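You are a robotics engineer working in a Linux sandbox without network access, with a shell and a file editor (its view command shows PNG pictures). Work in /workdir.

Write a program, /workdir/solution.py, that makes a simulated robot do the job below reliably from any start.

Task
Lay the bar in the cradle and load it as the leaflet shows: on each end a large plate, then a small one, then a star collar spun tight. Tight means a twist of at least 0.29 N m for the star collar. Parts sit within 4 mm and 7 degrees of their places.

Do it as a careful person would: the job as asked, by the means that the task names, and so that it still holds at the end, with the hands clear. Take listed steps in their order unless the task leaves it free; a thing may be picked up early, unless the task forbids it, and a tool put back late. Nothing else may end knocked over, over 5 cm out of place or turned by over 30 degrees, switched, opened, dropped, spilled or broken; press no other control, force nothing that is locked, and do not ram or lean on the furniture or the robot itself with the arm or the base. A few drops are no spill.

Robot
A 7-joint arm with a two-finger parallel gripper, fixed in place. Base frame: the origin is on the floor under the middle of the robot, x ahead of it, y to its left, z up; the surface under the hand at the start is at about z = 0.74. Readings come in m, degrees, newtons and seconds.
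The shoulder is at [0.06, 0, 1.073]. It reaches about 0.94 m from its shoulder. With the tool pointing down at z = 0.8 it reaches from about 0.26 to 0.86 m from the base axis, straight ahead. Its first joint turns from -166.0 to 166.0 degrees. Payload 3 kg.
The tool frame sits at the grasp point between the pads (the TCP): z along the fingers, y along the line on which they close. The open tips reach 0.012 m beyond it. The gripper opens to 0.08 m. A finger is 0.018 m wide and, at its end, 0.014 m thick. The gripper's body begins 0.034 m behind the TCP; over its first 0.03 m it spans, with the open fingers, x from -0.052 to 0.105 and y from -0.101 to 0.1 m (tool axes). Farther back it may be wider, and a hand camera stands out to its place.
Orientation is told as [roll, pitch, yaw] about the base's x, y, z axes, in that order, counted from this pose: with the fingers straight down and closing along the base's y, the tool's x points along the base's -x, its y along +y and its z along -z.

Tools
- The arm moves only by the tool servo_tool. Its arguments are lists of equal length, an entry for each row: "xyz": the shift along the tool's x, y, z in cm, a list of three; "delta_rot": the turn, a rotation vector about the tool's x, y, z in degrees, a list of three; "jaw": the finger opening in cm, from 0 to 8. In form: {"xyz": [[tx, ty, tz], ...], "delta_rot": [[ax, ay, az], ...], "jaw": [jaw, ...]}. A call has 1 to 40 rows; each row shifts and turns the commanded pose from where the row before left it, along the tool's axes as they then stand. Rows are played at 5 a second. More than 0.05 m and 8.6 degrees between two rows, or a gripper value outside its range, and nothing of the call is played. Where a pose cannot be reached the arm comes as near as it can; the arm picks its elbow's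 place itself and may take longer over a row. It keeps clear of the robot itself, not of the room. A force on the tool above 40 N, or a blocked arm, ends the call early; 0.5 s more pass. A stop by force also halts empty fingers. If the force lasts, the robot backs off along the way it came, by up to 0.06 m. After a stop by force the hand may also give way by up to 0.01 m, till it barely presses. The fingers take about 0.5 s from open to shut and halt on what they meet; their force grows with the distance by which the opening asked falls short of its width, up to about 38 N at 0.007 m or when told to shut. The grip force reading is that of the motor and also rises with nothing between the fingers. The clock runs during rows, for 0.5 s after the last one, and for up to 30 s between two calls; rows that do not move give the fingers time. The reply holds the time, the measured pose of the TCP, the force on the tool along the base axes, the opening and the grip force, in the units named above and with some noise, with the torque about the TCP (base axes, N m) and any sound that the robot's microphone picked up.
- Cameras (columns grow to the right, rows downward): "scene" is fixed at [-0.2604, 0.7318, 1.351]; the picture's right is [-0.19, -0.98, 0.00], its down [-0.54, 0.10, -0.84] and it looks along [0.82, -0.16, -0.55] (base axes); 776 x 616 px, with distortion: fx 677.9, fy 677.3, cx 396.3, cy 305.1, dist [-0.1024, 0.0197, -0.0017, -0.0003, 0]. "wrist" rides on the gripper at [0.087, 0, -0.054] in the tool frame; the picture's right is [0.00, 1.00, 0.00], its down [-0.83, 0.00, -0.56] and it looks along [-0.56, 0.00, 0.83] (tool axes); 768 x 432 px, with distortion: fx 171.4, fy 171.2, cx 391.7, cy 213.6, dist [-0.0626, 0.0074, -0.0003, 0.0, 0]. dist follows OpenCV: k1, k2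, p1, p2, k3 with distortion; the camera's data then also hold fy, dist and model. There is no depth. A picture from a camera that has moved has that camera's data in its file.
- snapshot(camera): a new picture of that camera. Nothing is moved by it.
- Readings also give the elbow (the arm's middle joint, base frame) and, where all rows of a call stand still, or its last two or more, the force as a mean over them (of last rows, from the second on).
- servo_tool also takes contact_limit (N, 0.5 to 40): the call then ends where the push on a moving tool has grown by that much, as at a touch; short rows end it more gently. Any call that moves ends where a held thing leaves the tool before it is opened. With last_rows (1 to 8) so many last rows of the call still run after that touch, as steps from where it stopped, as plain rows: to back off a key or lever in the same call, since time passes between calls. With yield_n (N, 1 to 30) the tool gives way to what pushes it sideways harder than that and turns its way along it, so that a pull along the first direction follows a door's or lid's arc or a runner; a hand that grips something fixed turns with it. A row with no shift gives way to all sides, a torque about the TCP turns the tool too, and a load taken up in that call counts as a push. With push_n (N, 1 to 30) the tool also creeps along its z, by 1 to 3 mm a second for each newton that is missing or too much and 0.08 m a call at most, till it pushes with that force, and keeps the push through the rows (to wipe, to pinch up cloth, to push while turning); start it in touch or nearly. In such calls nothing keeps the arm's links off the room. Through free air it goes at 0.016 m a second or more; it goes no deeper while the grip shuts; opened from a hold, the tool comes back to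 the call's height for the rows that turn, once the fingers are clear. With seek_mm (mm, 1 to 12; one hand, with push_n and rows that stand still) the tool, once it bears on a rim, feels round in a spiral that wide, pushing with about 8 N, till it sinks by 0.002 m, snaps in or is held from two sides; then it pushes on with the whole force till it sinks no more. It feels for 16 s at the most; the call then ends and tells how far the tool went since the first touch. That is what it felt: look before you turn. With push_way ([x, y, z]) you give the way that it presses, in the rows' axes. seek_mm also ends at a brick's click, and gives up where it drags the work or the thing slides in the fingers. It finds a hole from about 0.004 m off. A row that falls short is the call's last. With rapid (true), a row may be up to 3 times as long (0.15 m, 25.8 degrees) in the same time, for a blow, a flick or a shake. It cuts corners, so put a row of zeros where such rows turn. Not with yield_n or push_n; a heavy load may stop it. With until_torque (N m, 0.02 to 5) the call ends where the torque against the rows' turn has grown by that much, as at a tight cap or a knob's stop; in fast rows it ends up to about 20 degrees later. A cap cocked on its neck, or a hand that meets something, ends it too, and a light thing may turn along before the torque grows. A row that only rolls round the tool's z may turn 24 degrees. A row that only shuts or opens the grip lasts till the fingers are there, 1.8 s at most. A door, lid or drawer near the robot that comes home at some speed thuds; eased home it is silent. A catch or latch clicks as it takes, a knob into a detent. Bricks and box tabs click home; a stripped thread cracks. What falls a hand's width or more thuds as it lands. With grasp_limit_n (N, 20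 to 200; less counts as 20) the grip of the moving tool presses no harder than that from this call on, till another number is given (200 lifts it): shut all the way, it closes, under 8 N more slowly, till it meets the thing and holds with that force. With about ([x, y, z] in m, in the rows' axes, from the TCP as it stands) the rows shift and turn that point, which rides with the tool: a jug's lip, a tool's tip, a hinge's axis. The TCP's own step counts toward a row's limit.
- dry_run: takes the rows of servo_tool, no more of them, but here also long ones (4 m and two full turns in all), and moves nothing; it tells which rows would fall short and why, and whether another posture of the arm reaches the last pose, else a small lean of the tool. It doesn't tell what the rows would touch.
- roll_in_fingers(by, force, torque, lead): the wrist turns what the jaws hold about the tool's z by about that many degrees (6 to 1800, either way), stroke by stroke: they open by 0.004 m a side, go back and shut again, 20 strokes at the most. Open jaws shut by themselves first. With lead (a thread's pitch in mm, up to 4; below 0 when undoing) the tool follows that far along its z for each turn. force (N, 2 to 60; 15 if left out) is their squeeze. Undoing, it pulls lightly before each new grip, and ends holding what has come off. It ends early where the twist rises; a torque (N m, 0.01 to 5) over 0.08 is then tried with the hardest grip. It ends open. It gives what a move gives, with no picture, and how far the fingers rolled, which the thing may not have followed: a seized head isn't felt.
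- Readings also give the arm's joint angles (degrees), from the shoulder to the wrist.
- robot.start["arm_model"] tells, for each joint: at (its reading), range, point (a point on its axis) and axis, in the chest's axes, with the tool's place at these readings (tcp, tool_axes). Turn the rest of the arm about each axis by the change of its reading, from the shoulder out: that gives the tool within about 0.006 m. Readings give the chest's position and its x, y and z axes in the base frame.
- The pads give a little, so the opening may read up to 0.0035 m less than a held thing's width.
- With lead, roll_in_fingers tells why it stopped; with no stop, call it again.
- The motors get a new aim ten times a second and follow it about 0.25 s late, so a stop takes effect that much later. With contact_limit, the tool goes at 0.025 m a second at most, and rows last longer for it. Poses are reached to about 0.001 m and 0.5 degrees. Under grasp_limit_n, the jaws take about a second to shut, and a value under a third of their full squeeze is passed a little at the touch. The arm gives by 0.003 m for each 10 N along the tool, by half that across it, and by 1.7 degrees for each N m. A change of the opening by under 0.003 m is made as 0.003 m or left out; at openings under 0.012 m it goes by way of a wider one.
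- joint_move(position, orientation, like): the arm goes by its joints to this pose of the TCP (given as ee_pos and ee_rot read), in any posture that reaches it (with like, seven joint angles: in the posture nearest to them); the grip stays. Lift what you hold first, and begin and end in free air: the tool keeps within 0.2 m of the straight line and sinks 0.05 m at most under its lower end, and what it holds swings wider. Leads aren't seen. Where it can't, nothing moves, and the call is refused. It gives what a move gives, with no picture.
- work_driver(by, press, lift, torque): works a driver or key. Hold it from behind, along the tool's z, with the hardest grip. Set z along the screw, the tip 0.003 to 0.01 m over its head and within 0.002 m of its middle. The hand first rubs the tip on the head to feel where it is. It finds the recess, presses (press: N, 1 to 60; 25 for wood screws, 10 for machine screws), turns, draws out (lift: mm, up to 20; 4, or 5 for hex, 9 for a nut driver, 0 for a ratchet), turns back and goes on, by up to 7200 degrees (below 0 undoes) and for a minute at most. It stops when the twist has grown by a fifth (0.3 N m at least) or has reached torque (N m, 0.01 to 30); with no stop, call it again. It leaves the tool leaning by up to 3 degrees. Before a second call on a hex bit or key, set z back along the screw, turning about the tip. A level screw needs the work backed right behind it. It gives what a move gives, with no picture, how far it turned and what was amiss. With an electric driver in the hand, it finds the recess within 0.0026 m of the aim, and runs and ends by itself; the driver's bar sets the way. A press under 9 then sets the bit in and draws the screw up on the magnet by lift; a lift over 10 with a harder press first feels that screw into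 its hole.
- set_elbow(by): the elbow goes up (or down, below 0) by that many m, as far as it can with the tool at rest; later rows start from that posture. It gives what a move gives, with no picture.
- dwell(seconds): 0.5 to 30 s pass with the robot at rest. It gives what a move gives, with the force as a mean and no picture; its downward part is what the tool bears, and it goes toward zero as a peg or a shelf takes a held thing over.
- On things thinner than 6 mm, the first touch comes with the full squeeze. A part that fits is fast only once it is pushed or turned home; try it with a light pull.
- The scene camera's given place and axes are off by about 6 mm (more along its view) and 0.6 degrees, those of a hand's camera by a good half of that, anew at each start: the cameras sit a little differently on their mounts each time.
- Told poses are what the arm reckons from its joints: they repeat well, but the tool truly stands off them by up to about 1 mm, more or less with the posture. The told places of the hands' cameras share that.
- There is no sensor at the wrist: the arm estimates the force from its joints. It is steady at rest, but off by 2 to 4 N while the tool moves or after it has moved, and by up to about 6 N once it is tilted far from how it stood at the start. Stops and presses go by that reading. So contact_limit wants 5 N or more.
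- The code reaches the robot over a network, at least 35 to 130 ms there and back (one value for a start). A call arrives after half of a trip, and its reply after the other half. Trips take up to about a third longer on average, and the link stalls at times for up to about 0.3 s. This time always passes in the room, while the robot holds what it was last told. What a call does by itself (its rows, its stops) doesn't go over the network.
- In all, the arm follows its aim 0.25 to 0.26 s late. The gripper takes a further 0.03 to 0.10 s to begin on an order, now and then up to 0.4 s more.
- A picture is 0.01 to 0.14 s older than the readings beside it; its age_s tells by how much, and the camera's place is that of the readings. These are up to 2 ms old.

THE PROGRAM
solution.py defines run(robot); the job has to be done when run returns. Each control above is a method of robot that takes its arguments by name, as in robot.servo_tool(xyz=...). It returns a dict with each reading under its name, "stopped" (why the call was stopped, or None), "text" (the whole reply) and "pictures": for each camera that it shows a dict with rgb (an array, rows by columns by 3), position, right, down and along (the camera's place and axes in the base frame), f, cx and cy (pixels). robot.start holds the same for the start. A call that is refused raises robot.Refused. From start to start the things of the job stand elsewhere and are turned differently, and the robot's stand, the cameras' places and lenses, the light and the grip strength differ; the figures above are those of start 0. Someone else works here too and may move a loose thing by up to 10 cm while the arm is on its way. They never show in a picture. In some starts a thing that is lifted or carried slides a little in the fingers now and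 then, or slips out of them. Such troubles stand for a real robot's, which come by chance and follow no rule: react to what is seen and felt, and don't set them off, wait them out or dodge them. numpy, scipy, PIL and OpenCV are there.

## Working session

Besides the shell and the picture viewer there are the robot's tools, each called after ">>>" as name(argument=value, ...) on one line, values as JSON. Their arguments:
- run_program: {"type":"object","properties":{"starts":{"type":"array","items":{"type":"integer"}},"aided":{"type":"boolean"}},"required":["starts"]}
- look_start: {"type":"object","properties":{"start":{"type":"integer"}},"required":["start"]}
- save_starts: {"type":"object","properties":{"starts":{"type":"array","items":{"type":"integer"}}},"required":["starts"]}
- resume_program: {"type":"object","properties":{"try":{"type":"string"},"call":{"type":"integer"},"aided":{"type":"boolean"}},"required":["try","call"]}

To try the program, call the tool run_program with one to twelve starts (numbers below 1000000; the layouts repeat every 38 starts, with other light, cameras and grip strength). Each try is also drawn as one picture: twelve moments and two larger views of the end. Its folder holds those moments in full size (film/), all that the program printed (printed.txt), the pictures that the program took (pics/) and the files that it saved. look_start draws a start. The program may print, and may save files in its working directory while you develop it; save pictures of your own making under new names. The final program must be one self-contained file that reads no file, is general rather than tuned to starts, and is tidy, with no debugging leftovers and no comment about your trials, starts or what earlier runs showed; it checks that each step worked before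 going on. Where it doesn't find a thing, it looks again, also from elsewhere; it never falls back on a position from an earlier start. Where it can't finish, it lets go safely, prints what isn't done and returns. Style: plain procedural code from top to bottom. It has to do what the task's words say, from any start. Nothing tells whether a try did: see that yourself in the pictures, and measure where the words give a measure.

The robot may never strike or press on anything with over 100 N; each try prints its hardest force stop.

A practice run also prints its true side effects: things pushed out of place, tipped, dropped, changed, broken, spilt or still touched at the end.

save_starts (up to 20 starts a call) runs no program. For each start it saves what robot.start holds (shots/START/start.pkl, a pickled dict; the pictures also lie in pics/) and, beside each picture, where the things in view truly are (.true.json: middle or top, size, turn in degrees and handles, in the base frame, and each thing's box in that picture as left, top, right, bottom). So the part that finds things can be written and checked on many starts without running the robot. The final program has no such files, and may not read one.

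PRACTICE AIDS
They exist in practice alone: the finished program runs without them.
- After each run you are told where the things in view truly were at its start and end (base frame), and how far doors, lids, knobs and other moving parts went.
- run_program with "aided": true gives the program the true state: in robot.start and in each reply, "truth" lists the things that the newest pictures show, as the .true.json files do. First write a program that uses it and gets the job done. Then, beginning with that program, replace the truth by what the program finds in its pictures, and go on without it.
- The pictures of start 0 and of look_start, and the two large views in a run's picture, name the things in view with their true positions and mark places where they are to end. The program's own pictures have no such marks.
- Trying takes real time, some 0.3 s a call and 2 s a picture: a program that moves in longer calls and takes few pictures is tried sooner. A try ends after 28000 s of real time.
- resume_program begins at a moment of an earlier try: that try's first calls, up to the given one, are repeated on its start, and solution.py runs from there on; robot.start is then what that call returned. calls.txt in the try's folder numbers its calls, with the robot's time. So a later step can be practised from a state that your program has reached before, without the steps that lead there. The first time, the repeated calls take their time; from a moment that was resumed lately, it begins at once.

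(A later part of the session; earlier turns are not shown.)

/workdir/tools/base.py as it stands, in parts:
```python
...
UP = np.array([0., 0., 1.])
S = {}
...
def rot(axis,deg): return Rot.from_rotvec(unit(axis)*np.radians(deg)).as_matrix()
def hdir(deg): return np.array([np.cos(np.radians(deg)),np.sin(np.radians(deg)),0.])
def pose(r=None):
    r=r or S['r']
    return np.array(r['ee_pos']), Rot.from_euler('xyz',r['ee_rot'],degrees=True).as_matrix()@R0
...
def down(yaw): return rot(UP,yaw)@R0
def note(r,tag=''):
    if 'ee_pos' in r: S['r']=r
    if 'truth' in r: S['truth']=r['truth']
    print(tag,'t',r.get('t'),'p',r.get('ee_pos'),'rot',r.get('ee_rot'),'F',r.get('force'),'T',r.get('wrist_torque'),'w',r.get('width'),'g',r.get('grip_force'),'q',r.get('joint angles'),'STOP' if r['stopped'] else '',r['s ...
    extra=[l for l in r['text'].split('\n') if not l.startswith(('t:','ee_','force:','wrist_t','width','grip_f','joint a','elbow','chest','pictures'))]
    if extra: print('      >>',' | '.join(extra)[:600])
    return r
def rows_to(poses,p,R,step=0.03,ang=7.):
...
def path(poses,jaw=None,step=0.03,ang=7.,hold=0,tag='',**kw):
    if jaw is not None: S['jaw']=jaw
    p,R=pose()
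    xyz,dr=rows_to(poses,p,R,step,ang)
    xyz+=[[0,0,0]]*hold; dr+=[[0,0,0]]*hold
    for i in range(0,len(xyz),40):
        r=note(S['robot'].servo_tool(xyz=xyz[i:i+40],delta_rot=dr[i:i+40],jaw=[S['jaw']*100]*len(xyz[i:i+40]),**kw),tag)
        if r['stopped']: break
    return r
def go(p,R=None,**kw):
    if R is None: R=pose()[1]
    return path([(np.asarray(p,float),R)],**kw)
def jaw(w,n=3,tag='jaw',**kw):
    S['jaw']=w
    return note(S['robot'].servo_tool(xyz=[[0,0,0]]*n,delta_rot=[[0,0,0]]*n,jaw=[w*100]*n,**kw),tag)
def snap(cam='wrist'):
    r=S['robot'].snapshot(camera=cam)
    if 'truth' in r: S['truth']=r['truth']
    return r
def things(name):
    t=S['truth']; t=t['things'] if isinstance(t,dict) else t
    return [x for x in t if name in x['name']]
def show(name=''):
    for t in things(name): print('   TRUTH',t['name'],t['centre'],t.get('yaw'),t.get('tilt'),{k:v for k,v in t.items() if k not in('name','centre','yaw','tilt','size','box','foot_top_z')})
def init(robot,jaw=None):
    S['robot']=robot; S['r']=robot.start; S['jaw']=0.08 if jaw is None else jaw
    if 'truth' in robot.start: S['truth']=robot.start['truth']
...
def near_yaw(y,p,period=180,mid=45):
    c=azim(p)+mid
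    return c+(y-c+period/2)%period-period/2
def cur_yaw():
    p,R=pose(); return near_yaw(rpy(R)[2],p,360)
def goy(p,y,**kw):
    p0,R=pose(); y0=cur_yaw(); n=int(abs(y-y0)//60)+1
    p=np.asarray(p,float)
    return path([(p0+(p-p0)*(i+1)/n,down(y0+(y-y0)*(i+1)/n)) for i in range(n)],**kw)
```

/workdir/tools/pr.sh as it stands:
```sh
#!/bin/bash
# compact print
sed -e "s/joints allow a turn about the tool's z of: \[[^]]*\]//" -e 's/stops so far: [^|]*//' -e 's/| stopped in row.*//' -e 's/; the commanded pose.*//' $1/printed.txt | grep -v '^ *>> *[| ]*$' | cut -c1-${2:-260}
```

```bash
cd /workdir; tools/pr.sh runs/011_start0 | grep -v -e 'mean force' | sed 's/ w 0.0.*q / q /'
```

```text
   TRUTH dumbbell cradle [0.512, 0.631, 0.788] 24.0 0 {}
 t 4.3 p [0.512, 0.6304, 0.9498] rot [0.3, 0.2, 114.0] F [0.7, 0.2, 1.0] T [0.09, 0.05, 0.02] q [48.0, 52.2, 11.3, 57.3, -9.4, 71.7, -56.0]  
   TRUTH dumbbell cradle [0.512, 0.631, 0.788] 24.0 0 {}
 t 5.3 p [0.5122, 0.6322, 0.9104] rot [-0.1, -0.2, 113.8] F [-1.0, -1.1, 1.0] T [0.07, -0.17, 0.05] q [47.8, 54.1, 11.2, 59.7, -9.7, 66.8, -55.5]  
   TRUTH dumbbell cradle [0.512, 0.631, 0.788] 24.0 0 {}
 t 6.3 p [0.5117, 0.6311, 0.8695] rot [-0.1, -0.2, 113.9] F [1.4, -1.1, 0.7] T [0.14, 0.13, -0.09] q [47.8, 56.7, 11.0, 61.2, -10.2, 62.7, -55.3]  
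 t 8.3 p [0.5116, 0.6302, 0.8254] rot [-0.1, 0.1, 114.2] F [1.0, -0.7, 0.9] T [0.08, 0.06, 0.16] q [48.1, 60.7, 10.6, 60.5, -10.9, 59.6, -55.3]  
turn t 10.3 p [0.5135, 0.631, 0.8304] rot [0.1, 0.1, 131.5] F [0.0, -1.6, 6.3] T [0.09, 0.02, -1.3] q [46.4, 61.3, 13.5, 59.2, -13.7, 61.0, -71.8]  
   TRUTH dumbbell cradle [0.514, 0.632, 0.788] 35.0 0 {}
turn t 12.6 p [0.5132, 0.6323, 0.8327] rot [-0.6, 0.0, 153.0] F [1.2, 2.7, 15.3] T [-0.24, 0.16, -1.81] q [44.3, 61.3, 17.1, 59.8, -17.2, 60.5, -91.8]  
   TRUTH dumbbell cradle [0.514, 0.634, 0.788] 57.0 0 {}
turn t 14.8 p [0.5127, 0.6322, 0.8317] rot [-0.1, 0.0, 173.1] F [-1.7, 1.6, 23.4] T [-0.22, -0.05, -2.13] q [42.8, 62.4, 20.2, 58.8, -20.3, 61.8, -110.7]  
   TRUTH dumbbell cradle [0.513, 0.634, 0.788] 77.0 0 {}
turn t 15.8 p [0.5124, 0.632, 0.8297] rot [-0.1, -0.1, 174.6] F [-0.9, -0.3, 0.8] T [0.08, 0.07, 0.07] q [42.5, 62.3, 20.5, 59.3, -20.5, 61.5, -112.2] STOP stopped in row 3: the force on the tool passed its limit at 40 N (the readings are from a
   TRUTH dumbbell cradle [0.513, 0.634, 0.788] 79.0 0 {}
turn t 19.3 p [0.5146, 0.6323, 0.836] rot [0.1, 0.1, -148.8] F [1.2, -1.5, 16.2] T [-0.05, 0.17, -1.97] q [39.8, 63.5, 25.9, 57.9, -26.0, 63.5, -146.9]  
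   TRUTH dumbbell cradle [0.514, 0.634, 0.788] 115.0 0 {}
drag t 20.6 p [0.5161, 0.6345, 0.8306] rot [1.1, 0.1, -148.0] F [-3.7, -2.7, 2.5] T [0.02, -0.2, -0.06] q [40.8, 65.0, 25.4, 55.5, -26.6, 64.7, -147.7] STOP stopped in row 4: the force on the tool passed its limit at 40 N (the readings are from 
   TRUTH dumbbell cradle [0.515, 0.635, 0.788] 117.0 0 {}
drag t 21.7 p [0.5176, 0.6357, 0.8301] rot [1.3, -0.5, -148.3] F [-0.3, -0.8, 1.1] T [0.06, 0.06, 0.15] q [41.4, 66.2, 25.2, 53.0, -26.3, 66.3, -147.9] STOP stopped in row 3: the force on the tool passed its limit at 40 N (the readings are from 
   TRUTH dumbbell cradle [0.516, 0.636, 0.788] 117.0 0 {}
drag t 23.5 p [0.5324, 0.6461, 0.8317] rot [0.9, -0.5, -147.8] F [-2.4, -1.6, 0.7] T [0.05, -0.27, -0.01] q [45.0, 74.3, 24.7, 36.7, -25.6, 73.0, -151.8] STOP stopped in row 6: the force on the tool passed its limit at 40 N (the readings are fro
      >> out of reach, approached as far as the arm can: row 6 (row 6: the arm is stretched; short by 0.006 m and 0.0 degrees) |  | 
   TRUTH dumbbell cradle [0.529, 0.641, 0.788] 122.0 0 {}
drag t 24.5 p [0.5332, 0.6462, 0.8315] rot [0.9, -1.1, -147.9] F [-4.1, -3.9, 1.3] T [-0.14, -0.09, 0.07] q [46.7, 77.2, 23.5, 30.7, -24.2, 76.0, -153.1] STOP stopped in row 2: the force on the tool passed its limit at 40 N (the readings are fro
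      >> out of reach, approached as far as the arm can: row 2 (row 2: the arm is stretched; short by 0.005 m and 0.0 degrees) |  | 
   TRUTH dumbbell cradle [0.53, 0.641, 0.788] 122.0 0 {}
 t 25.4 p [0.5296, 0.6438, 0.8309] rot [0.1, -0.2, -148.9] F [-1.7, 0.8, -0.1] T [-0.12, -0.19, 0.21] q [43.2, 70.7, 24.5, 44.1, -24.7, 69.0, -149.8]  
 t 26.8 p [0.5289, 0.643, 0.9309] rot [-0.1, 0.4, -149.0] F [-0.5, 0.8, 1.3] T [-0.02, -0.08, -0.06] q [42.5, 62.3, 25.8, 45.1, -23.5, 76.0, -150.0]  
   TRUTH dumbbell cradle [0.53, 0.641, 0.788] 122.0 0 {}
```

```bash
cd /workdir; python3 - <<'E'
s=open('tools/base.py').read()
s=s.replace("""    p,R=pose()
    xyz,dr=rows_to(poses,p,R,step,ang)
    xyz+=[[0,0,0]]*hold; dr+=[[0,0,0]]*hold
    for i in range(0,len(xyz),40):
        r=note(S['robot'].servo_tool(xyz=xyz[i:i+40],delta_rot=dr[i:i+40],jaw=[S['jaw']*100]*len(xyz[i:i+40]),**kw),tag)
        if r['stopped']: break
""","""    p,R=S['cmd']
    xyz,dr=rows_to(poses,p,R,step,ang)
    xyz+=[[0,0,0]]*hold; dr+=[[0,0,0]]*hold
    S['cmd']=poses[-1]
    for i in range(0,len(xyz),40):
        r=note(S['robot'].servo_tool(xyz=xyz[i:i+40],delta_rot=dr[i:i+40],jaw=[S['jaw']*100]*len(xyz[i:i+40]),**kw),tag)
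        if r['stopped'] or 'out of reach' in r['text']: S['cmd']=pose(); break
""")
s=s.replace("if R is None: R=pose()[1]","if R is None: R=S['cmd'][1]")
s=s.replace("S['robot']=robot; S['r']=robot.start;","S['robot']=robot; S['r']=robot.start; S['cmd']=pose();")
s=s.replace("p,R=pose(); return near_yaw","p,R=S['cmd']; return near_yaw").replace("p0,R=pose(); y0=cur_yaw()","p0,R=S['cmd']; y0=cur_yaw()")
s=s.replace("""    extra=[l for l in r['text'].split('\\n') if not l.startswith(('t:','ee_','force:','wrist_t','width','grip_f','joint a','elbow','chest','pictures'))]""","""    extra=[l for l in r['text'].split('\\n') if not l.startswith(('t:','ee_','force:','wrist_t','width','grip_f','joint','elbow','chest','pictures','stopped in','stops so','mean f'))]""")
s=s.replace("""r.get('force'),'T'""","""r.get('mean force',r.get('force')),'T'""").replace("""'q',r.get('joint angles'),'STOP' if r['stopped'] else '',r['stopped'] or '')""","""'STOP' if r['stopped'] else '',(r['stopped'] or '')[:90])""")
open('tools/base.py','w').write(s)
E
cat > exp.py <<'E'
def run(robot):
    init(robot)
    for k in range(3):
        snap('scene')
        cr=things('cradle')[0]; c=np.array(cr['centre'])*[1,1,0]; a=cr['yaw']; show('cradle')
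        y=near_yaw(a-90,c,mid=0)
        goy(c+[0,0,0.95-0.04*k],y)
    for z in (0.826,0.83,0.834):
        goy(c+[0,0,z],y,hold=2,step=0.01)
        for k in range(3):
            y+=10
            goy(c+[0,0,z],y,ang=3,tag='turn');snap('scene'); show('cradle')
        snap()
        goy(c+[0,0,z],y-7,ang=3,tag='back')
    y-=7
    z=0.83
    goy(c+[0,0,z],y,ang=3)
    d=-hdir(y)*np.sign(hdir(y)@c)
    for k in range(1,8):
        goy(c+[0,0,z]+d*0.006*k,y,step=0.003,tag='drag');snap('scene'); show('cradle')
    snap()
    goy(pose()[0]-d*0.005,y)
    goy(pose()[0]+[0,0,0.1],y);snap('scene'); show('cradle')
E
cat tools/base.py exp.py > solution.py
```

```text
(no output)
```

>>> run_program(starts=[0], aided=true)

```text
start 0: the program ran to its end; ended at 39 s after 52 calls; force stops 0; side effects: none; picture: runs/012_start0/film.png
truly, at the start (base frame, m): dumbbell cradle middle [0.512, 0.631, 0.788], turned 24.0 degrees; dumbbell bar middle [0.412, 0.535, 0.762], turned -137.0 degrees; large weight plate middle [0.33, 0.722, 0.794], turned 80.0 degrees; small weight plate middle [0.279, 0.734, 0.784], turned -100.0 degrees; large weight plate middle [0.734, 0.413, 0.794], turned -151.0 degrees; small weight plate middle [0.757, 0.366, 0.784], turned 29.0 degrees; star collar middle [0.228, 0.742, 0.772], turned 163.0 degrees; star collar middle [0.784, 0.321, 0.772], turned -67.0 degrees; plate stand middle [0.279, 0.733, 0.751], turned -10.0 degrees
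truly, at the end (base frame, m): dumbbell cradle middle [0.486, 0.626, 0.788], turned 106.0 degrees; dumbbell bar middle [0.412, 0.535, 0.762], turned -137.0 degrees; large weight plate middle [0.33, 0.722, 0.794], turned 80.0 degrees; small weight plate middle [0.279, 0.734, 0.784], turned -100.0 degrees; large weight plate middle [0.734, 0.413, 0.794], turned -151.0 degrees; small weight plate middle [0.757, 0.366, 0.784], turned 29.0 degrees; star collar middle [0.228, 0.742, 0.772], turned 163.0 degrees; star collar middle [0.784, 0.321, 0.772], turned -67.0 degrees; leaflet middle [0.685, 0.756, 0.873], turned -45.0 degrees; plate stand middle [0.279, 0.733, 0.751], turned -10.0 degrees; plate stand middle [0.758, 0.367, 0.751], turned -61.0 degrees
6.9] F [-1.6, -1.7, 0.0] T [0.13, -0.2, 0.15] w 0.0799 g 0.0  
 t 22.2 p [0.5122, 0.6306, 0.8335] rot [0.5, 0.0, 172.7] F [0.63, -1.7, 1.56] T [-0.18, 0.02, -0.58] w 0.0799 g 0.0  
turn t 23.5 p [0.5114, 0.6309, 0.8371] rot [0.5, 0.3, -178.5] F [-3.0, -2.9, 6.0] T [-0.21, -0.21, -1.48] w 0.0799 g 0.1  
   TRUTH dumbbell cradle [0.512, 0.634, 0.788] 85.0 0 {}
turn t 25.0 p [0.5117, 0.6312, 0.8392] rot [0.6, 0.1, -169.3] F [-1.9, -3.8, 9.5] T [-0.09, -0.13, -1.74] w 0.0799 g 0.1  
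   TRUTH dumbbell cradle [0.511, 0.634, 0.788] 94.0 0 {}
turn t 26.5 p [0.5124, 0.6314, 0.8407] rot [0.4, 0.0, -159.2] F [-0.7, -3.0, 11.8] T [-0.13, -0.17, -1.76] w 0.0799 g 0.1  
   TRUTH dumbbell cradle [0.512, 0.634, 0.788] 105.0 0 {}
back t 27.8 p [0.5114, 0.6308, 0.8331] rot [0.0, -0.2, -163.2] F [-0.8, 0.6, 1.1] T [0.01, -0.07, -0.02] w 0.0799 g 0.0  
 t 28.6 p [0.5115, 0.631, 0.8299] rot [0.0, -0.2, -163.1] F [-0.2, -0.2, 0.6] T [0.09, 0.05, 0.09] w 0.0799 g 0.1  
drag t 29.5 p [0.5084, 0.6298, 0.8296] rot [0.0, 0.1, -163.9] F [4.8, 2.0, -2.4] T [0.19, -0.16, -0.33] w 0.0799 g 0.1  
   TRUTH dumbbell cradle [0.512, 0.634, 0.788] 105.0 0 {}
drag t 30.6 p [0.5055, 0.6276, 0.8312] rot [0.0, 0.2, -164.0] F [11.8, 4.1, -1.3] T [0.1, 0.09, -0.35] w 0.0799 g 0.1  
   TRUTH dumbbell cradle [0.51, 0.634, 0.788] 106.0 0 {}
drag t 31.8 p [0.5017, 0.6254, 0.8332] rot [-0.3, 0.4, -163.6] F [13.8, 3.1, 1.8] T [0.3, 0.05, -0.1] w 0.0799 g 0.1  
   TRUTH dumbbell cradle [0.506, 0.632, 0.788] 106.0 0 {}
drag t 32.9 p [0.4972, 0.6234, 0.8351] rot [-0.4, 0.6, -163.7] F [14.9, 2.5, 4.7] T [0.39, 0.03, 0.0] w 0.0799 g 0.1  
   TRUTH dumbbell cradle [0.501, 0.631, 0.788] 106.0 0 {}
drag t 33.9 p [0.4931, 0.622, 0.8364] rot [-0.5, 0.7, -163.8] F [16.9, 4.6, 7.4] T [0.32, -0.05, -0.21] w 0.0799 g 0.1  
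   TRUTH dumbbell cradle [0.497, 0.629, 0.788] 106.0 0 {}
drag t 34.9 p [0.4861, 0.6204, 0.8367] rot [-0.3, 0.5, -163.6] F [15.3, 5.6, 8.1] T [-0.05, -0.22, 0.01] w 0.0799 g 0.0  
   TRUTH dumbbell cradle [0.49, 0.627, 0.788] 106.0 0 {}
drag t 36.4 p [0.4818, 0.6191, 0.8372] rot [-0.5, 0.7, -163.9] F [16.0, 4.5, 7.0] T [0.16, -0.26, 0.01] w 0.0799 g 0.0  
   TRUTH dumbbell cradle [0.486, 0.626, 0.788] 106.0 0 {}
 t 37.3 p [0.4864, 0.6207, 0.8375] rot [-0.1, -0.2, -163.2] F [-1.6, -1.6, 0.3] T [0.01, -0.18, 0.14] w 0.0799 g 0.1  
 t 38.6 p [0.4859, 0.6203, 0.9371] rot [0.0, -0.2, -163.1] F [0.1, 0.4, 1.6] T [-0.03, 0.05, 0.0] w 0.0799 g 0.1  
   TRUTH dumbbell cradle [0.486, 0.626, 0.788] 106.0 0 {}
```

```bash
cd /workdir; tools/pr.sh runs/012_start0 | head -30 | sed 's/ w 0.0.* g [0-9.]*//'; ls runs/012_start0/pics/*wrist.png
```

```text
   TRUTH dumbbell cradle [0.512, 0.631, 0.788] 24.0 0 {}
 t 4.2 p [0.5121, 0.6306, 0.9496] rot [0.2, 0.2, 114.0] F [1.0, -0.1, 1.1] T [0.08, 0.12, 0.11]  
   TRUTH dumbbell cradle [0.512, 0.631, 0.788] 24.0 0 {}
 t 5.3 p [0.5115, 0.6309, 0.9102] rot [0.1, 0.1, 113.8] F [-1.2, -1.4, 1.3] T [0.17, -0.2, 0.01]  
   TRUTH dumbbell cradle [0.512, 0.631, 0.788] 24.0 0 {}
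 t 6.3 p [0.5118, 0.6316, 0.8698] rot [0.1, 0.2, 113.8] F [1.6, -0.5, 0.3] T [0.1, 0.18, -0.17]  
 t 8.2 p [0.5116, 0.6307, 0.8258] rot [0.1, 0.2, 113.8] F [0.46, -0.87, 0.43] T [0.07, 0.02, 0.11]  
turn t 9.6 p [0.5121, 0.6307, 0.8275] rot [0.1, 0.0, 122.2] F [-2.1, -2.1, 2.3] T [0.06, -0.14, -0.98]  
   TRUTH dumbbell cradle [0.512, 0.631, 0.788] 26.0 0 {}
turn t 11.1 p [0.5124, 0.6312, 0.8304] rot [-0.2, 0.0, 131.1] F [-0.6, -0.9, 7.4] T [0.12, -0.15, -1.51]  
   TRUTH dumbbell cradle [0.512, 0.631, 0.788] 35.0 0 {}
turn t 12.7 p [0.5122, 0.6313, 0.8323] rot [-0.4, 0.1, 140.7] F [-0.5, 0.6, 9.4] T [-0.12, 0.06, -1.55]  
   TRUTH dumbbell cradle [0.512, 0.632, 0.788] 45.0 0 {}
back t 14.0 p [0.5117, 0.6306, 0.8262] rot [0.1, 0.1, 136.9] F [-0.2, 0.8, 0.5] T [-0.04, -0.01, -0.05]  
 t 15.3 p [0.5117, 0.6305, 0.8288] rot [0.2, 0.0, 142.5] F [-1.0, 0.02, 0.45] T [-0.11, -0.07, -0.69]  
turn t 16.7 p [0.5121, 0.6308, 0.8329] rot [0.6, -0.2, 151.7] F [0.0, -0.9, 8.3] T [-0.34, -0.04, -1.28]  
   TRUTH dumbbell cradle [0.513, 0.632, 0.788] 56.0 0 {}
turn t 18.1 p [0.5128, 0.6308, 0.8356] rot [0.4, 0.0, 161.2] F [-0.9, -4.3, 9.1] T [-0.05, 0.19, -1.64]  
   TRUTH dumbbell cradle [0.513, 0.632, 0.788] 65.0 0 {}
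turn t 19.7 p [0.5123, 0.6311, 0.8368] rot [0.4, 0.2, 171.0] F [-1.0, -0.4, 11.1] T [-0.4, -0.06, -1.72]  
   TRUTH dumbbell cradle [0.513, 0.633, 0.788] 75.0 0 {}
back t 21.0 p [0.5114, 0.6315, 0.8293] rot [0.3, 0.1, 166.9] F [-1.6, -1.7, 0.0] T [0.13, -0.2, 0.15]  
 t 22.2 p [0.5122, 0.6306, 0.8335] rot [0.5, 0.0, 172.7] F [0.63, -1.7, 1.56] T [-0.18, 0.02, -0.58]  
turn t 23.5 p [0.5114, 0.6309, 0.8371] rot [0.5, 0.3, -178.5] F [-3.0, -2.9, 6.0] T [-0.21, -0.21, -1.48]  
   TRUTH dumbbell cradle [0.512, 0.634, 0.788] 85.0 0 {}
turn t 25.0 p [0.5117, 0.6312, 0.8392] rot [0.6, 0.1, -169.3] F [-1.9, -3.8, 9.5] T [-0.09, -0.13, -1.74]  
   TRUTH dumbbell cradle [0.511, 0.634, 0.788] 94.0 0 {}
turn t 26.5 p [0.5124, 0.6314, 0.8407] rot [0.4, 0.0, -159.2] F [-0.7, -3.0, 11.8] T [-0.13, -0.17, -1.76]  
   TRUTH dumbbell cradle [0.512, 0.634, 0.788] 105.0 0 {}
back t 27.8 p [0.5114, 0.6308, 0.8331] rot [0.0, -0.2, -163.2] F [-0.8, 0.6, 1.1] T [0.01, -0.07, -0.02]  
runs/012_start0/pics/000_wrist.png
runs/012_start0/pics/014_wrist.png
runs/012_start0/pics/023_wrist.png
runs/012_start0/pics/032_wrist.png
runs/012_start0/pics/049_wrist.png
```

```bash
cd /workdir; tail -3 runs/008_start1/calls.txt; cat > exp.py <<'E'
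def push_home(c,u,ye,frm,to):
    goy(c+u*(frm+0.025)+[0,0,0.08],ye,jaw=0.0); goy(c+u*(frm+0.025)+[0,0,0.029],ye)
    goy(c+u*(to+0.012)+[0,0,0.029],ye,step=0.004,contact_limit=8,tag='push'); snap(); show('plate');show('bar')
    goy(pose()[0]+u*0.006,ye); goy(pose()[0]+[0,0,0.08],ye)
def run(robot):
    init(robot,0.024)
    snap('scene')
    c=np.array([0.487,0.545,0.825]); a=-56; e=-48; u=hdir(e)
    L=[t for t in things('small') if t['centre'][1]<0.4][0]; K=[t for t in things('collar') if t['centre'][1]<0.4][0]
    push_home(c,u,42,0.088,0.075)
    p=np.array(L['centre']); y=near_yaw(a-90,p); ye=y+e-a
    goy(p*[1,1,0]+[0,0,0.9],y,jaw=0.036); goy(p+[0,0,0.028],y,hold=2)
    jaw(0,5); goy(p*[1,1,0]+[0,0,0.9],y,hold=3,tag='lift'); snap(); show('small')
    q=c+u*0.122
    goy(q+[0,0,0.08],ye); goy(q+[0,0,0.0285],ye,hold=3); snap(); show('small')
    goy(c+u*0.099+[0,0,0.0285],ye,step=0.004,contact_limit=8,tag='insert'); snap(); show('small')
    jaw(0.017,4); goy(pose()[0]+[0,0,0.07],ye); snap(); show('plate')
    push_home(c,u,42,0.106,0.087)
    p=np.array(K['centre']); y=a+180
    goy(p*[1,1,0]+[0,0,0.9],y,jaw=0.075); goy(p+[0,0,0.005],y,hold=2); snap()
    jaw(0,5); goy(p*[1,1,0]+[0,0,0.9],y,hold=3,tag='lift'); snap(); show('collar')
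    ye=e+180; q=c+u*0.125
    goy(q+[0,0,0.08],ye); goy(q+[0,0,0.005],ye,hold=3); snap(); show('collar'); show('bar')
E
cat tools/base.py exp.py > solution.py
```

```text
41 59.5 s servo_tool
42 60.7 s servo_tool
43 60.8 s snapshot
```

>>> resume_program(try="008_start1", call=42, aided=true)

```text
start 1: the program ran to its end; ended at 101 s after 35 calls; force stops 1, the hardest at 40 N; side effects: bell collar right is still touched; picture: runs/013_start1/film.png
truly, at the start (base frame, m): dumbbell cradle middle [0.487, 0.545, 0.788], turned 132.0 degrees; dumbbell bar middle [0.38, 0.43, 0.762], turned -134.0 degrees; large weight plate middle [0.234, 0.628, 0.794], turned 57.0 degrees; small weight plate middle [0.192, 0.659, 0.784], turned -123.0 degrees; large weight plate middle [0.632, 0.293, 0.794], turned -146.0 degrees; small weight plate middle [0.659, 0.249, 0.784], turned 34.0 degrees; star collar middle [0.148, 0.687, 0.772], turned 140.0 degrees; star collar middle [0.689, 0.206, 0.772], turned -63.0 degrees
truly, at the end (base frame, m): dumbbell cradle middle [0.487, 0.545, 0.788], turned 132.0 degrees; dumbbell bar middle [0.486, 0.546, 0.825], turned -138.0 degrees; large weight plate middle [0.237, 0.631, 0.794], turned -123.0 degrees; small weight plate middle [0.193, 0.659, 0.785], turned -123.0 degrees; large weight plate middle [0.56, 0.461, 0.785], turned -161.0 degrees; small weight plate middle [0.602, 0.411, 0.746], turned 120.0 degrees; star collar middle [0.149, 0.687, 0.772], turned 157.0 degrees; star collar middle [0.577, 0.452, 0.852], turned 167.0 degrees; plate stand middle [0.657, 0.254, 0.751], turned -56.0 degrees; leaflet middle [0.581, 0.75, 0.873], turned -42.0 degrees; plate stand middle [0.192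, 0.658, 0.751], turned -33.0 degrees
 F [0.61, -0.57, -0.42] T [0.05, -0.05, -0.25] w 0.0176 g 0.4  
 t 81.5 p [0.569, 0.4555, 0.9635] rot [0.1, -0.2, 41.9] F [0.5, -1.5, -2.2] T [0.15, 0.03, -0.24] w 0.0176 g 0.1  
      >> heard: thud
   TRUTH large weight plate [0.237, 0.631, 0.794] -123.0 90 {}
   TRUTH small weight plate [0.193, 0.659, 0.785] -123.0 90 {}
   TRUTH large weight plate [0.56, 0.461, 0.786] -161.0 95 {}
   TRUTH small weight plate [0.602, 0.411, 0.746] 120.0 180 {}
   TRUTH plate stand [0.657, 0.254, 0.751] -56.0 0 {}
 t 82.6 p [0.5751, 0.4474, 0.9047] rot [0.1, -0.1, 42.0] F [0.8, -0.3, -0.3] T [-0.02, -0.03, 0.01] w 0.0 g 23.4  
 t 83.6 p [0.5752, 0.4471, 0.8537] rot [0.1, -0.2, 41.9] F [0.3, -1.0, -0.5] T [0.26, -0.01, -0.17] w 0.0 g 23.2  
push t 85.8 p [0.5533, 0.4712, 0.8536] rot [0.1, -0.2, 41.9] F [0.9, -1.3, -1.9] T [0.41, -0.1, -0.12] w 0.0 g 23.2  
   TRUTH large weight plate [0.237, 0.631, 0.794] -123.0 90 {}
   TRUTH small weight plate [0.193, 0.659, 0.785] -123.0 90 {}
   TRUTH large weight plate [0.56, 0.461, 0.786] -161.0 95 {}
   TRUTH small weight plate [0.602, 0.411, 0.746] 120.0 180 {}
   TRUTH plate stand [0.657, 0.254, 0.751] -56.0 0 {}
   TRUTH plate stand [0.192, 0.658, 0.751] -33.0 0 {}
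   TRUTH dumbbell bar [0.486, 0.546, 0.825] -138.0 90 {}
 t 86.7 p [0.5574, 0.4663, 0.8525] rot [0.1, -0.2, 41.9] F [-0.6, -0.3, -1.3] T [0.2, -0.2, -0.01] w 0.0 g 23.5  
 t 87.9 p [0.5576, 0.4653, 0.9315] rot [0.1, -0.2, 41.9] F [0.6, -0.2, -0.6] T [0.22, 0.21, -0.15] w 0.0 g 23.5  
 t 90.9 p [0.6872, 0.2114, 0.8984] rot [0.1, -0.4, 124.5] F [0.4, -1.1, -0.7] T [0.05, -0.01, -0.14] w 0.0752 g 0.0  
 t 92.8 p [0.6866, 0.2111, 0.7755] rot [0.1, -0.3, 124.1] F [0.56, -1.58, -0.98] T [0.23, -0.11, 0.16] w 0.0752 g 0.1  
jaw t 94.7 p [0.6866, 0.2111, 0.7754] rot [0.2, -0.3, 124.1] F [0.23, -1.75, -0.94] T [0.24, -0.13, 0.15] w 0.0506 g 33.7  
lift t 96.9 p [0.6864, 0.2108, 0.8985] rot [0.1, -0.3, 124.2] F [0.52, -0.74, -1.85] T [0.16, 0.06, -0.14] w 0.0506 g 33.6  
   TRUTH star collar [0.149, 0.687, 0.772] 157.0 90 {}
   TRUTH star collar [0.686, 0.21, 0.895] 33.0 90 {}
 t 99.4 p [0.5708, 0.4515, 0.9045] rot [-0.2, -0.2, 132.2] F [1.2, -0.9, -2.2] T [0.26, 0.05, -0.02] w 0.0506 g 34.4  
 t 101.2 p [0.5765, 0.4536, 0.8472] rot [-1.0, -0.2, 132.0] F [4.21, -3.21, 26.8] T [0.07, 0.26, -0.14] w 0.0508 g 33.5  
   TRUTH star collar [0.149, 0.687, 0.772] 157.0 90 {}
   TRUTH star collar [0.577, 0.452, 0.852] 167.0 98 {}
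   TRUTH dumbbell bar [0.486, 0.546, 0.825] -138.0 90 {}
```

```bash
cd /workdir; tools/pr.sh runs/013_start1 | grep -v -e '0.237, 0.63' -e '0.193, 0.659' -e 'stand' -e '0.148, 0.687'; ls runs/013_start1/pics/*wrist.png; tail -2 runs/013_start1/calls.txt
```

```text
 t 60.0 p [0.5626, 0.4608, 0.9059] rot [0.0, -0.2, 41.8] F [0.0, -1.1, -1.2] T [0.23, -0.08, -0.11] w 0.0 g 27.1  
 t 61.0 p [0.5625, 0.4617, 0.8548] rot [0.1, -0.2, 41.8] F [-0.2, -1.0, 0.9] T [0.13, -0.11, 0.13] w 0.0 g 26.4  
push t 63.0 p [0.5447, 0.4806, 0.8551] rot [0.0, -0.2, 41.8] F [0.6, -0.5, -1.8] T [0.22, 0.01, -0.05] w 0.0 g 26.7  
   TRUTH large weight plate [0.56, 0.462, 0.786] -161.0 95 {}
   TRUTH small weight plate [0.656, 0.253, 0.784] 34.0 90 {}
   TRUTH dumbbell bar [0.486, 0.546, 0.825] -138.0 90 {}
 t 63.9 p [0.5487, 0.4761, 0.8562] rot [0.1, -0.2, 41.8] F [0.5, -0.7, -1.5] T [0.16, 0.05, -0.09] w 0.0 g 26.7  
 t 65.1 p [0.5483, 0.476, 0.9361] rot [0.0, -0.2, 41.8] F [0.9, -1.0, -1.0] T [0.29, 0.03, -0.13] w 0.0 g 26.4  
 t 68.2 p [0.655, 0.2537, 0.9008] rot [0.0, 0.0, 33.9] F [0.4, -1.3, -0.7] T [0.1, 0.03, -0.09] w 0.0361 g 0.1  
 t 70.6 p [0.6555, 0.253, 0.8131] rot [0.0, -0.1, 33.8] F [-0.13, -0.77, -0.59] T [0.21, -0.06, -0.2] w 0.0361 g 0.0  
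jaw t 72.4 p [0.6552, 0.2531, 0.8121] rot [0.1, 0.0, 33.9] F [-0.12, -0.1, 0.52] T [0.2, -0.01, -0.15] w 0.0114 g 33.8  
lift t 74.2 p [0.655, 0.2528, 0.9002] rot [0.1, -0.1, 33.9] F [0.89, -1.04, -3.46] T [0.03, 0.14, -0.17] w 0.0114 g 33.8  
   TRUTH small weight plate [0.656, 0.253, 0.873] 34.0 90 {}
 t 76.5 p [0.5685, 0.4546, 0.9056] rot [0.2, 0.0, 41.5] F [0.7, -0.8, -3.2] T [0.15, 0.03, -0.1] w 0.0114 g 33.5  
 t 77.4 p [0.5687, 0.4552, 0.8936] rot [0.3, 0.0, 41.5] F [1.2, -1.0, -3.3] T [0.17, 0.11, -0.13] w 0.0114 g 34.0 STOP stopped in row 2: the force on the tool passed its limit at 40 N (the readings are from af
   TRUTH small weight plate [0.57, 0.455, 0.867] 48.0 90 {}
insert t 78.7 p [0.5686, 0.456, 0.8938] rot [0.1, -0.2, 41.5] F [0.3, -0.6, -0.7] T [0.02, 0.0, -0.21] w 0.0114 g 33.8 STOP stopped in row 3: the force on the tool changed by as much as was asked; the commanded pos
   TRUTH small weight plate [0.57, 0.456, 0.867] 41.0 90 {}
jaw t 80.4 p [0.5687, 0.4559, 0.8938] rot [0.1, -0.2, 41.4] F [0.61, -0.57, -0.42] T [0.05, -0.05, -0.25] w 0.0176 g 0.4  
 t 81.5 p [0.569, 0.4555, 0.9635] rot [0.1, -0.2, 41.9] F [0.5, -1.5, -2.2] T [0.15, 0.03, -0.24] w 0.0176 g 0.1  
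      >> heard: thud
   TRUTH large weight plate [0.56, 0.461, 0.786] -161.0 95 {}
   TRUTH small weight plate [0.602, 0.411, 0.746] 120.0 180 {}
 t 82.6 p [0.5751, 0.4474, 0.9047] rot [0.1, -0.1, 42.0] F [0.8, -0.3, -0.3] T [-0.02, -0.03, 0.01] w 0.0 g 23.4  
 t 83.6 p [0.5752, 0.4471, 0.8537] rot [0.1, -0.2, 41.9] F [0.3, -1.0, -0.5] T [0.26, -0.01, -0.17] w 0.0 g 23.2  
push t 85.8 p [0.5533, 0.4712, 0.8536] rot [0.1, -0.2, 41.9] F [0.9, -1.3, -1.9] T [0.41, -0.1, -0.12] w 0.0 g 23.2  
   TRUTH large weight plate [0.56, 0.461, 0.786] -161.0 95 {}
   TRUTH small weight plate [0.602, 0.411, 0.746] 120.0 180 {}
   TRUTH dumbbell bar [0.486, 0.546, 0.825] -138.0 90 {}
 t 86.7 p [0.5574, 0.4663, 0.8525] rot [0.1, -0.2, 41.9] F [-0.6, -0.3, -1.3] T [0.2, -0.2, -0.01] w 0.0 g 23.5  
 t 87.9 p [0.5576, 0.4653, 0.9315] rot [0.1, -0.2, 41.9] F [0.6, -0.2, -0.6] T [0.22, 0.21, -0.15] w 0.0 g 23.5  
 t 90.9 p [0.6872, 0.2114, 0.8984] rot [0.1, -0.4, 124.5] F [0.4, -1.1, -0.7] T [0.05, -0.01, -0.14] w 0.0752 g 0.0  
 t 92.8 p [0.6866, 0.2111, 0.7755] rot [0.1, -0.3, 124.1] F [0.56, -1.58, -0.98] T [0.23, -0.11, 0.16] w 0.0752 g 0.1  
jaw t 94.7 p [0.6866, 0.2111, 0.7754] rot [0.2, -0.3, 124.1] F [0.23, -1.75, -0.94] T [0.24, -0.13, 0.15] w 0.0506 g 33.7  
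lift t 96.9 p [0.6864, 0.2108, 0.8985] rot [0.1, -0.3, 124.2] F [0.52, -0.74, -1.85] T [0.16, 0.06, -0.14] w 0.0506 g 33.6  
   TRUTH star collar [0.149, 0.687, 0.772] 157.0 90 {}
   TRUTH star collar [0.686, 0.21, 0.895] 33.0 90 {}
 t 99.4 p [0.5708, 0.4515, 0.9045] rot [-0.2, -0.2, 132.2] F [1.2, -0.9, -2.2] T [0.26, 0.05, -0.02] w 0.0506 g 34.4  
 t 101.2 p [0.5765, 0.4536, 0.8472] rot [-1.0, -0.2, 132.0] F [4.21, -3.21, 26.8] T [0.07, 0.26, -0.14] w 0.0508 g 33.5  
   TRUTH star collar [0.149, 0.687, 0.772] 157.0 90 {}
   TRUTH star collar [0.577, 0.452, 0.852] 167.0 98 {}
   TRUTH dumbbell bar [0.486, 0.546, 0.825] -138.0 90 {}
runs/013_start1/pics/059_wrist.png
runs/013_start1/pics/068_wrist.png
runs/013_start1/pics/072_wrist.png
runs/013_start1/pics/074_wrist.png
runs/013_start1/pics/078_wrist.png
runs/013_start1/pics/082_wrist.png
runs/013_start1/pics/089_wrist.png
runs/013_start1/pics/092_wrist.png
runs/013_start1/pics/096_wrist.png
76 101.2 s servo_tool
77 101.3 s snapshot
```

```bash
cd /workdir; python3 - <<'E'
s=open('tools/base.py').read()
s=s.replace("S = {}\n","S = {}\nimport builtins\ndef print(*a):\n    with open('log.txt','a') as f: builtins.print(*a,file=f)\n")
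s+='''
def find(name,near):
    t=min(things(name),key=lambda t:np.linalg.norm(np.array(t['centre'])-near))
    return np.array(t['centre']),t
def rel(name,c,u):
    p,t=find(name,c+u*0.1); d=p-c; v=np.cross(UP,u)
    print('   REL',name,'ax %.1f lat %.1f up %.1f'%(d@u*1e3,d@v*1e3,d[2]*1e3),t['yaw'],t['tilt'],t['foot_top_z'])
'''
open('tools/base.py','w').write(s)
E
cat > exp.py <<'E'
def push_home(c,u,ye,frm,to,name):
    goy(c+u*(frm+0.025)+[0,0,0.08],ye,jaw=0.0); goy(c+u*(frm+0.025)+[0,0,0.029],ye)
    goy(c+u*(to+0.012)+[0,0,0.029],ye,step=0.004,contact_limit=10,tag='push'); snap(); rel(name,c,u); rel('bar',c,u)
    goy(pose()[0]+u*0.006,ye); goy(pose()[0]+[0,0,0.08],ye); snap(); rel(name,c,u)
def plate(name,c,e,a,near,h,stop,w):
    u=hdir(e)
    p,_=find(name,near); y=near_yaw(a-90,p); ye=y+e-a
    goy(p*[1,1,0]+[0,0,0.93],y,jaw=0.036); snap(); p,_=find(name,near)
    goy(p*[1,1,0]+[0,0,0.88],y);goy(p+[0,0,h],y,hold=2)
    jaw(0,5); goy(p*[1,1,0]+[0,0,0.92],y,hold=3,tag='lift')
    q=c+u*0.125
    goy(q+[0,0,0.09],ye); goy(q+[0,0,h],ye,hold=3); snap(); rel(name,c,u)
    d=find(name,q)[0]-q; d-=u*(d@u)
    goy(q+[0,0,h]-d,ye,hold=3); snap(); rel(name,c,u)
    goy(c+u*stop+[0,0,h]-d,ye,step=0.004,contact_limit=10,tag='insert'); snap(); rel(name,c,u); rel('bar',c,u)
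    jaw(w,4); goy(pose()[0]+[0,0,0.07],ye); snap(); rel(name,c,u)
    return ye
def run(robot):
    init(robot)
    b,t=find('bar',np.zeros(3)); y=near_yaw(t['yaw']+90,b,mid=90)
    goy(b+[0,0,0.15],y); snap('scene'); b,t=find('bar',b); y=near_yaw(t['yaw']+90,b,mid=90)
    goy(b+[0,0,0.08],y); goy(b+[0,0,0.001],y,hold=2); jaw(0,5); goy(b+[0,0,0.11],y,hold=2)
    c,t=find('cradle',b); c[2]=0.825; e=near_yaw(t['yaw'],c,mid=90)
    goy(c+[0,0,0.05],e); snap('scene');c,t=find('cradle',b); c[2]=0.825; e=near_yaw(t['yaw'],c,mid=90)
    goy(c+[0,0,0.03],e); goy(c-[0,0,0.003],e,step=0.005,contact_limit=12,tag='bar down'); jaw(0.05,4); goy(c+[0,0,0.12],e); snap('scene')
    e-=180; u=hdir(e); rel('bar',c,u)
    near=c+u*0.25
    pl,_=find('large',near); pk,_=find('collar',near); d=pk-pl; a=np.degrees(np.arctan2(d[1],d[0]))
    ye=plate('large',c,e,a,near,0.037,0.068,0.02)
    ye=plate('small',c,e,a,near+u*0.1,0.028,0.099,0.0175)
    push_home(c,u,ye,0.106,0.086,'small')
    p,_=find('collar',near); y=a+180
    goy(p*[1,1,0]+[0,0,0.93],y,jaw=0.075); snap(); p,_=find('collar',near); goy(p+[0,0,0.005],y,hold=2); snap()
    jaw(0,5); goy(p*[1,1,0]+[0,0,0.9],y,hold=3,tag='lift'); snap()
    ye=e+180; q=c+u*0.128
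    goy(q+[0,0,0.08],ye); goy(q+[0,0,0.005],ye,hold=3); snap(); rel('collar',c,u)
    d=find('collar',q)[0]-q; d-=u*(d@u)
    goy(q+[0,0,0.005]-d,ye,hold=3); snap(); rel('collar',c,u)
    goy(c+u*0.1+[0,0,0.005]-d,ye,step=0.002,contact_limit=7,tag='insert'); snap(); rel('collar',c,u); rel('bar',c,u)
E
cat tools/base.py exp.py > solution.py
```

```text
(no output)
```

>>> run_program(starts=[21], aided=true)

```text
start 21: the program ran to its end; ended at 82 s after 66 calls; force stops 0; side effects: bell large right is still touched; bell collar right is still touched; picture: runs/014_start21/film.png
truly, at the start (base frame, m): dumbbell cradle middle [0.523, 0.452, 0.788], turned -45.0 degrees; dumbbell bar middle [0.418, 0.365, 0.762], turned -129.0 degrees; large weight plate middle [0.35, 0.694, 0.794], turned 57.0 degrees; small weight plate middle [0.308, 0.725, 0.784], turned -123.0 degrees; large weight plate middle [0.626, 0.255, 0.794], turned -160.0 degrees; small weight plate middle [0.641, 0.206, 0.784], turned 20.0 degrees; star collar middle [0.263, 0.752, 0.772], turned 141.0 degrees; star collar middle [0.66, 0.157, 0.772], turned -76.0 degrees; plate stand middle [0.642, 0.206, 0.751], turned -70.0 degrees
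truly, at the end (base frame, m): dumbbell cradle middle [0.523, 0.452, 0.788], turned -45.0 degrees; dumbbell bar middle [0.523, 0.452, 0.825], turned -135.0 degrees; large weight plate middle [0.35, 0.694, 0.794], turned 57.0 degrees; small weight plate middle [0.308, 0.725, 0.784], turned -123.0 degrees; large weight plate middle [0.571, 0.404, 0.824], turned -135.0 degrees; small weight plate middle [0.574, 0.365, 0.774], turned 14.0 degrees; star collar middle [0.263, 0.752, 0.772], turned 141.0 degrees; star collar middle [0.608, 0.364, 0.827], turned -177.0 degrees; plate stand middle [0.642, 0.206, 0.751], turned -70.0 degrees; leaflet middle [0.685, 0.614, 0.873], turned -45.0 degrees
```

```bash
cd /workdir; ls runs/014_start21; grep -e REL -e STOP -e '>>' -e '^[a-z]' runs/014_start21/log.txt | grep -v '^jaw' | cut -c1-200; tail -2 runs/014_start21/calls.txt
```

```text
calls.txt
film
film.png
log.txt
pics
printed.txt
solution.py
bar down t 15.8 p [0.5234, 0.4518, 0.8263] rot [-0.3, 0.0, 134.8] F [2.8, 1.1, 1.9] T [0.27, 0.21, 0.07] w 0.0275 g 41.1  
   REL bar ax 0.0 lat 0.0 up 0.0 -135.0 90 [0.8, 0.85]
lift t 30.3 p [0.6251, 0.2546, 0.92] rot [0.0, 0.0, 18.9] F [-0.77, 0.43, -3.67] T [0.26, -0.21, -0.12] w 0.013 g 40.7  
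   REL large ax 124.5 lat -0.0 up -1.0 -134.0 90 [0.776, 0.873]
   REL large ax 124.5 lat -0.0 up 0.0 -134.0 90 [0.777, 0.874]
insert t 38.4 p [0.5704, 0.4035, 0.8632] rot [-0.1, 0.2, 44.8] F [-1.2, -0.9, -3.7] T [0.22, -0.15, 0.03] w 0.013 g 40.9  
   REL large ax 67.9 lat -0.0 up 0.0 -134.0 90 [0.777, 0.874]
   REL bar ax 0.0 lat 0.0 up 0.0 -135.0 90 [0.8, 0.85]
   REL large ax 67.9 lat -0.0 up -1.0 -135.0 90 [0.776, 0.873]
lift t 49.7 p [0.6398, 0.2052, 0.9208] rot [0.1, 0.1, 19.0] F [-1.81, -0.49, -1.79] T [0.21, -0.05, -0.1] w 0.0114 g 41.0  
   REL small ax 125.2 lat 0.7 up 1.0 49.0 90 [0.788, 0.863]
   REL small ax 125.2 lat 0.7 up 0.0 49.0 90 [0.787, 0.862]
insert t 56.1 p [0.5999, 0.3728, 0.853] rot [0.1, -0.2, 44.6] F [-0.7, 1.1, 0.7] T [0.0, -0.15, -0.14] w 0.0 g 31.8 STOP stopped in row 4: the held thing left the tool; the commanded pose is now the m
   REL small ax 117.4 lat -12.7 up -48.0 45.0 90 [0.729, 0.824]
   REL bar ax 0.0 lat 0.0 up 0.0 -135.0 90 [0.8, 0.85]
   REL small ax 117.4 lat -15.6 up -48.0 45.0 90 [0.727, 0.826]
push t 63.8 p [0.5918, 0.3829, 0.8537] rot [0.1, 0.0, 45.1] F [2.0, -0.6, 3.0] T [0.24, 0.32, -0.12] w 0.0 g 31.9  
   REL small ax 117.4 lat -15.6 up -48.0 45.0 90 [0.727, 0.826]
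   REL bar ax 0.0 lat 0.0 up 0.0 -135.0 90 [0.8, 0.85]
   REL small ax 117.4 lat -15.6 up -48.0 45.0 90 [0.727, 0.826]
lift t 74.8 p [0.6596, 0.1572, 0.9002] rot [0.1, -0.1, 109.0] F [-1.05, -0.23, -0.6] T [-0.02, -0.07, -0.08] w 0.0504 g 41.2  
   REL collar ax 128.0 lat 3.5 up 10.0 -170.0 91 [0.81, 0.859]
   REL collar ax 130.8 lat -0.7 up 6.0 -168.0 100 [0.8, 0.861]
insert t 81.9 p [0.6074, 0.3642, 0.8245] rot [0.1, -0.4, 134.8] F [-0.2, 0.2, 1.1] T [0.26, -0.18, -0.03] w 0.0496 g 37.5 STOP stopped in row 5: the force on the tool changed by as much as was asked; 
   REL collar ax 122.3 lat -2.1 up 2.0 -177.0 107 [0.795, 0.859]
   REL bar ax 0.0 lat 0.0 up 0.0 -135.0 90 [0.8, 0.85]
65 81.9 s servo_tool
66 81.9 s snapshot
```

```bash
cd /workdir; cat >> exp.py <<'E'
    ax=(pose()[0]-c)@u
    Rv=down(ye)
    def at(ax,th,tilt,off):
        Q=rot(-u,th); Rt=rot(np.cross(UP,u),tilt)@Rv
        return c+u*ax+Q@(UP*off), Q@Rt
    path([at(ax-0.001,th,0,0.005) for th in (10,20,30)],step=0.003,ang=5,tag='first',push_n=5,push_way=[-1,0,0]); S['cmd']=pose()
    snap(); rel('collar',c,u); rel('bar',c,u)
    path([at((pose()[0]-c)@u,30,0,0.005)],hold=2)
    jaw(0.07,3); snap(); rel('collar',c,u)
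    if find('collar',c+u*0.1)[0][2]<0.81: return
    for k in range(32):
        ax=(find('collar',c+u*0.1)[0]-c)@u+0.003
        ax=max(ax,0.101)
        path([at(ax,th,15,0.003) for th in (30,10,-10,-30)],jaw=0.066,ang=8)
        jaw(0,1)
        r=path([at(ax-0.005*(th+30)/360,th,15,0.003) for th in (-10,10,30)],ang=6,tag='stroke',hold=2)
        print('   torque',np.array(r['wrist_torque'])@u,'axial',np.array(r['force'])@u)
        jaw(0.066,1); snap(); rel('collar',c,u); rel('bar',c,u); rel('small',c,u)
    goy(pose()[0]+u*0.03+[0,0,0.1],ye); snap()
E
cat tools/base.py exp.py > solution.py
```

```text
(no output)
```

>>> run_program(starts=[21,37], aided=true)

```text
start 21: the program ran to its end; ended at 443 s after 233 calls; force stops 0; side effects: none; picture: runs/015_start21/film.png
truly, at the start (base frame, m): dumbbell cradle middle [0.523, 0.452, 0.788], turned -45.0 degrees; dumbbell bar middle [0.418, 0.365, 0.762], turned -129.0 degrees; large weight plate middle [0.35, 0.694, 0.794], turned 57.0 degrees; small weight plate middle [0.308, 0.725, 0.784], turned -123.0 degrees; large weight plate middle [0.626, 0.255, 0.794], turned -160.0 degrees; small weight plate middle [0.641, 0.206, 0.784], turned 20.0 degrees; star collar middle [0.263, 0.752, 0.772], turned 141.0 degrees; star collar middle [0.66, 0.157, 0.772], turned -76.0 degrees; plate stand middle [0.642, 0.206, 0.751], turned -70.0 degrees
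truly, at the end (base frame, m): dumbbell cradle middle [0.523, 0.464, 0.788], turned -37.0 degrees; dumbbell bar middle [0.522, 0.465, 0.825], turned 52.0 degrees; large weight plate middle [0.35, 0.694, 0.794], turned 57.0 degrees; small weight plate middle [0.308, 0.725, 0.784], turned -123.0 degrees; large weight plate middle [0.576, 0.423, 0.824], turned 50.0 degrees; small weight plate middle [0.586, 0.415, 0.824], turned 51.0 degrees; star collar middle [0.263, 0.752, 0.772], turned 141.0 degrees; star collar middle [0.603, 0.403, 0.825], turned 53.0 degrees; leaflet middle [0.685, 0.614, 0.873], turned -45.0 degrees; plate stand middle [0.642, 0.206, 0.751], turned -70.0 degrees

start 37: the program ran to its end; ended at 449 s after 233 calls; force stops 0; side effects: none; picture: runs/015_start37/film.png
truly, at the start (base frame, m): dumbbell cradle middle [0.417, 0.559, 0.788], turned -45.0 degrees; dumbbell bar middle [0.347, 0.44, 0.762], turned -129.0 degrees; large weight plate middle [0.205, 0.625, 0.794], turned 53.0 degrees; small weight plate middle [0.165, 0.659, 0.784], turned -127.0 degrees; large weight plate middle [0.556, 0.458, 0.794], turned -147.0 degrees; small weight plate middle [0.582, 0.412, 0.784], turned 33.0 degrees; star collar middle [0.123, 0.689, 0.772], turned 136.0 degrees; star collar middle [0.611, 0.369, 0.772], turned -64.0 degrees; plate stand middle [0.583, 0.413, 0.751], turned -57.0 degrees
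truly, at the end (base frame, m): dumbbell cradle middle [0.418, 0.573, 0.788], turned -36.0 degrees; dumbbell bar middle [0.417, 0.574, 0.825], turned -126.0 degrees; large weight plate middle [0.205, 0.625, 0.794], turned 53.0 degrees; small weight plate middle [0.165, 0.659, 0.784], turned -127.0 degrees; large weight plate middle [0.472, 0.533, 0.824], turned 52.0 degrees; small weight plate middle [0.482, 0.526, 0.824], turned 52.0 degrees; star collar middle [0.123, 0.689, 0.772], turned 136.0 degrees; star collar middle [0.498, 0.514, 0.825], turned 54.0 degrees; leaflet middle [0.575, 0.697, 0.873], turned -43.0 degrees; plate stand middle [0.582, 0.413, 0.751], turned -57.0 degrees; plate stand middle [0.165, 0.658, 0.751], turned -37.0 degrees
```

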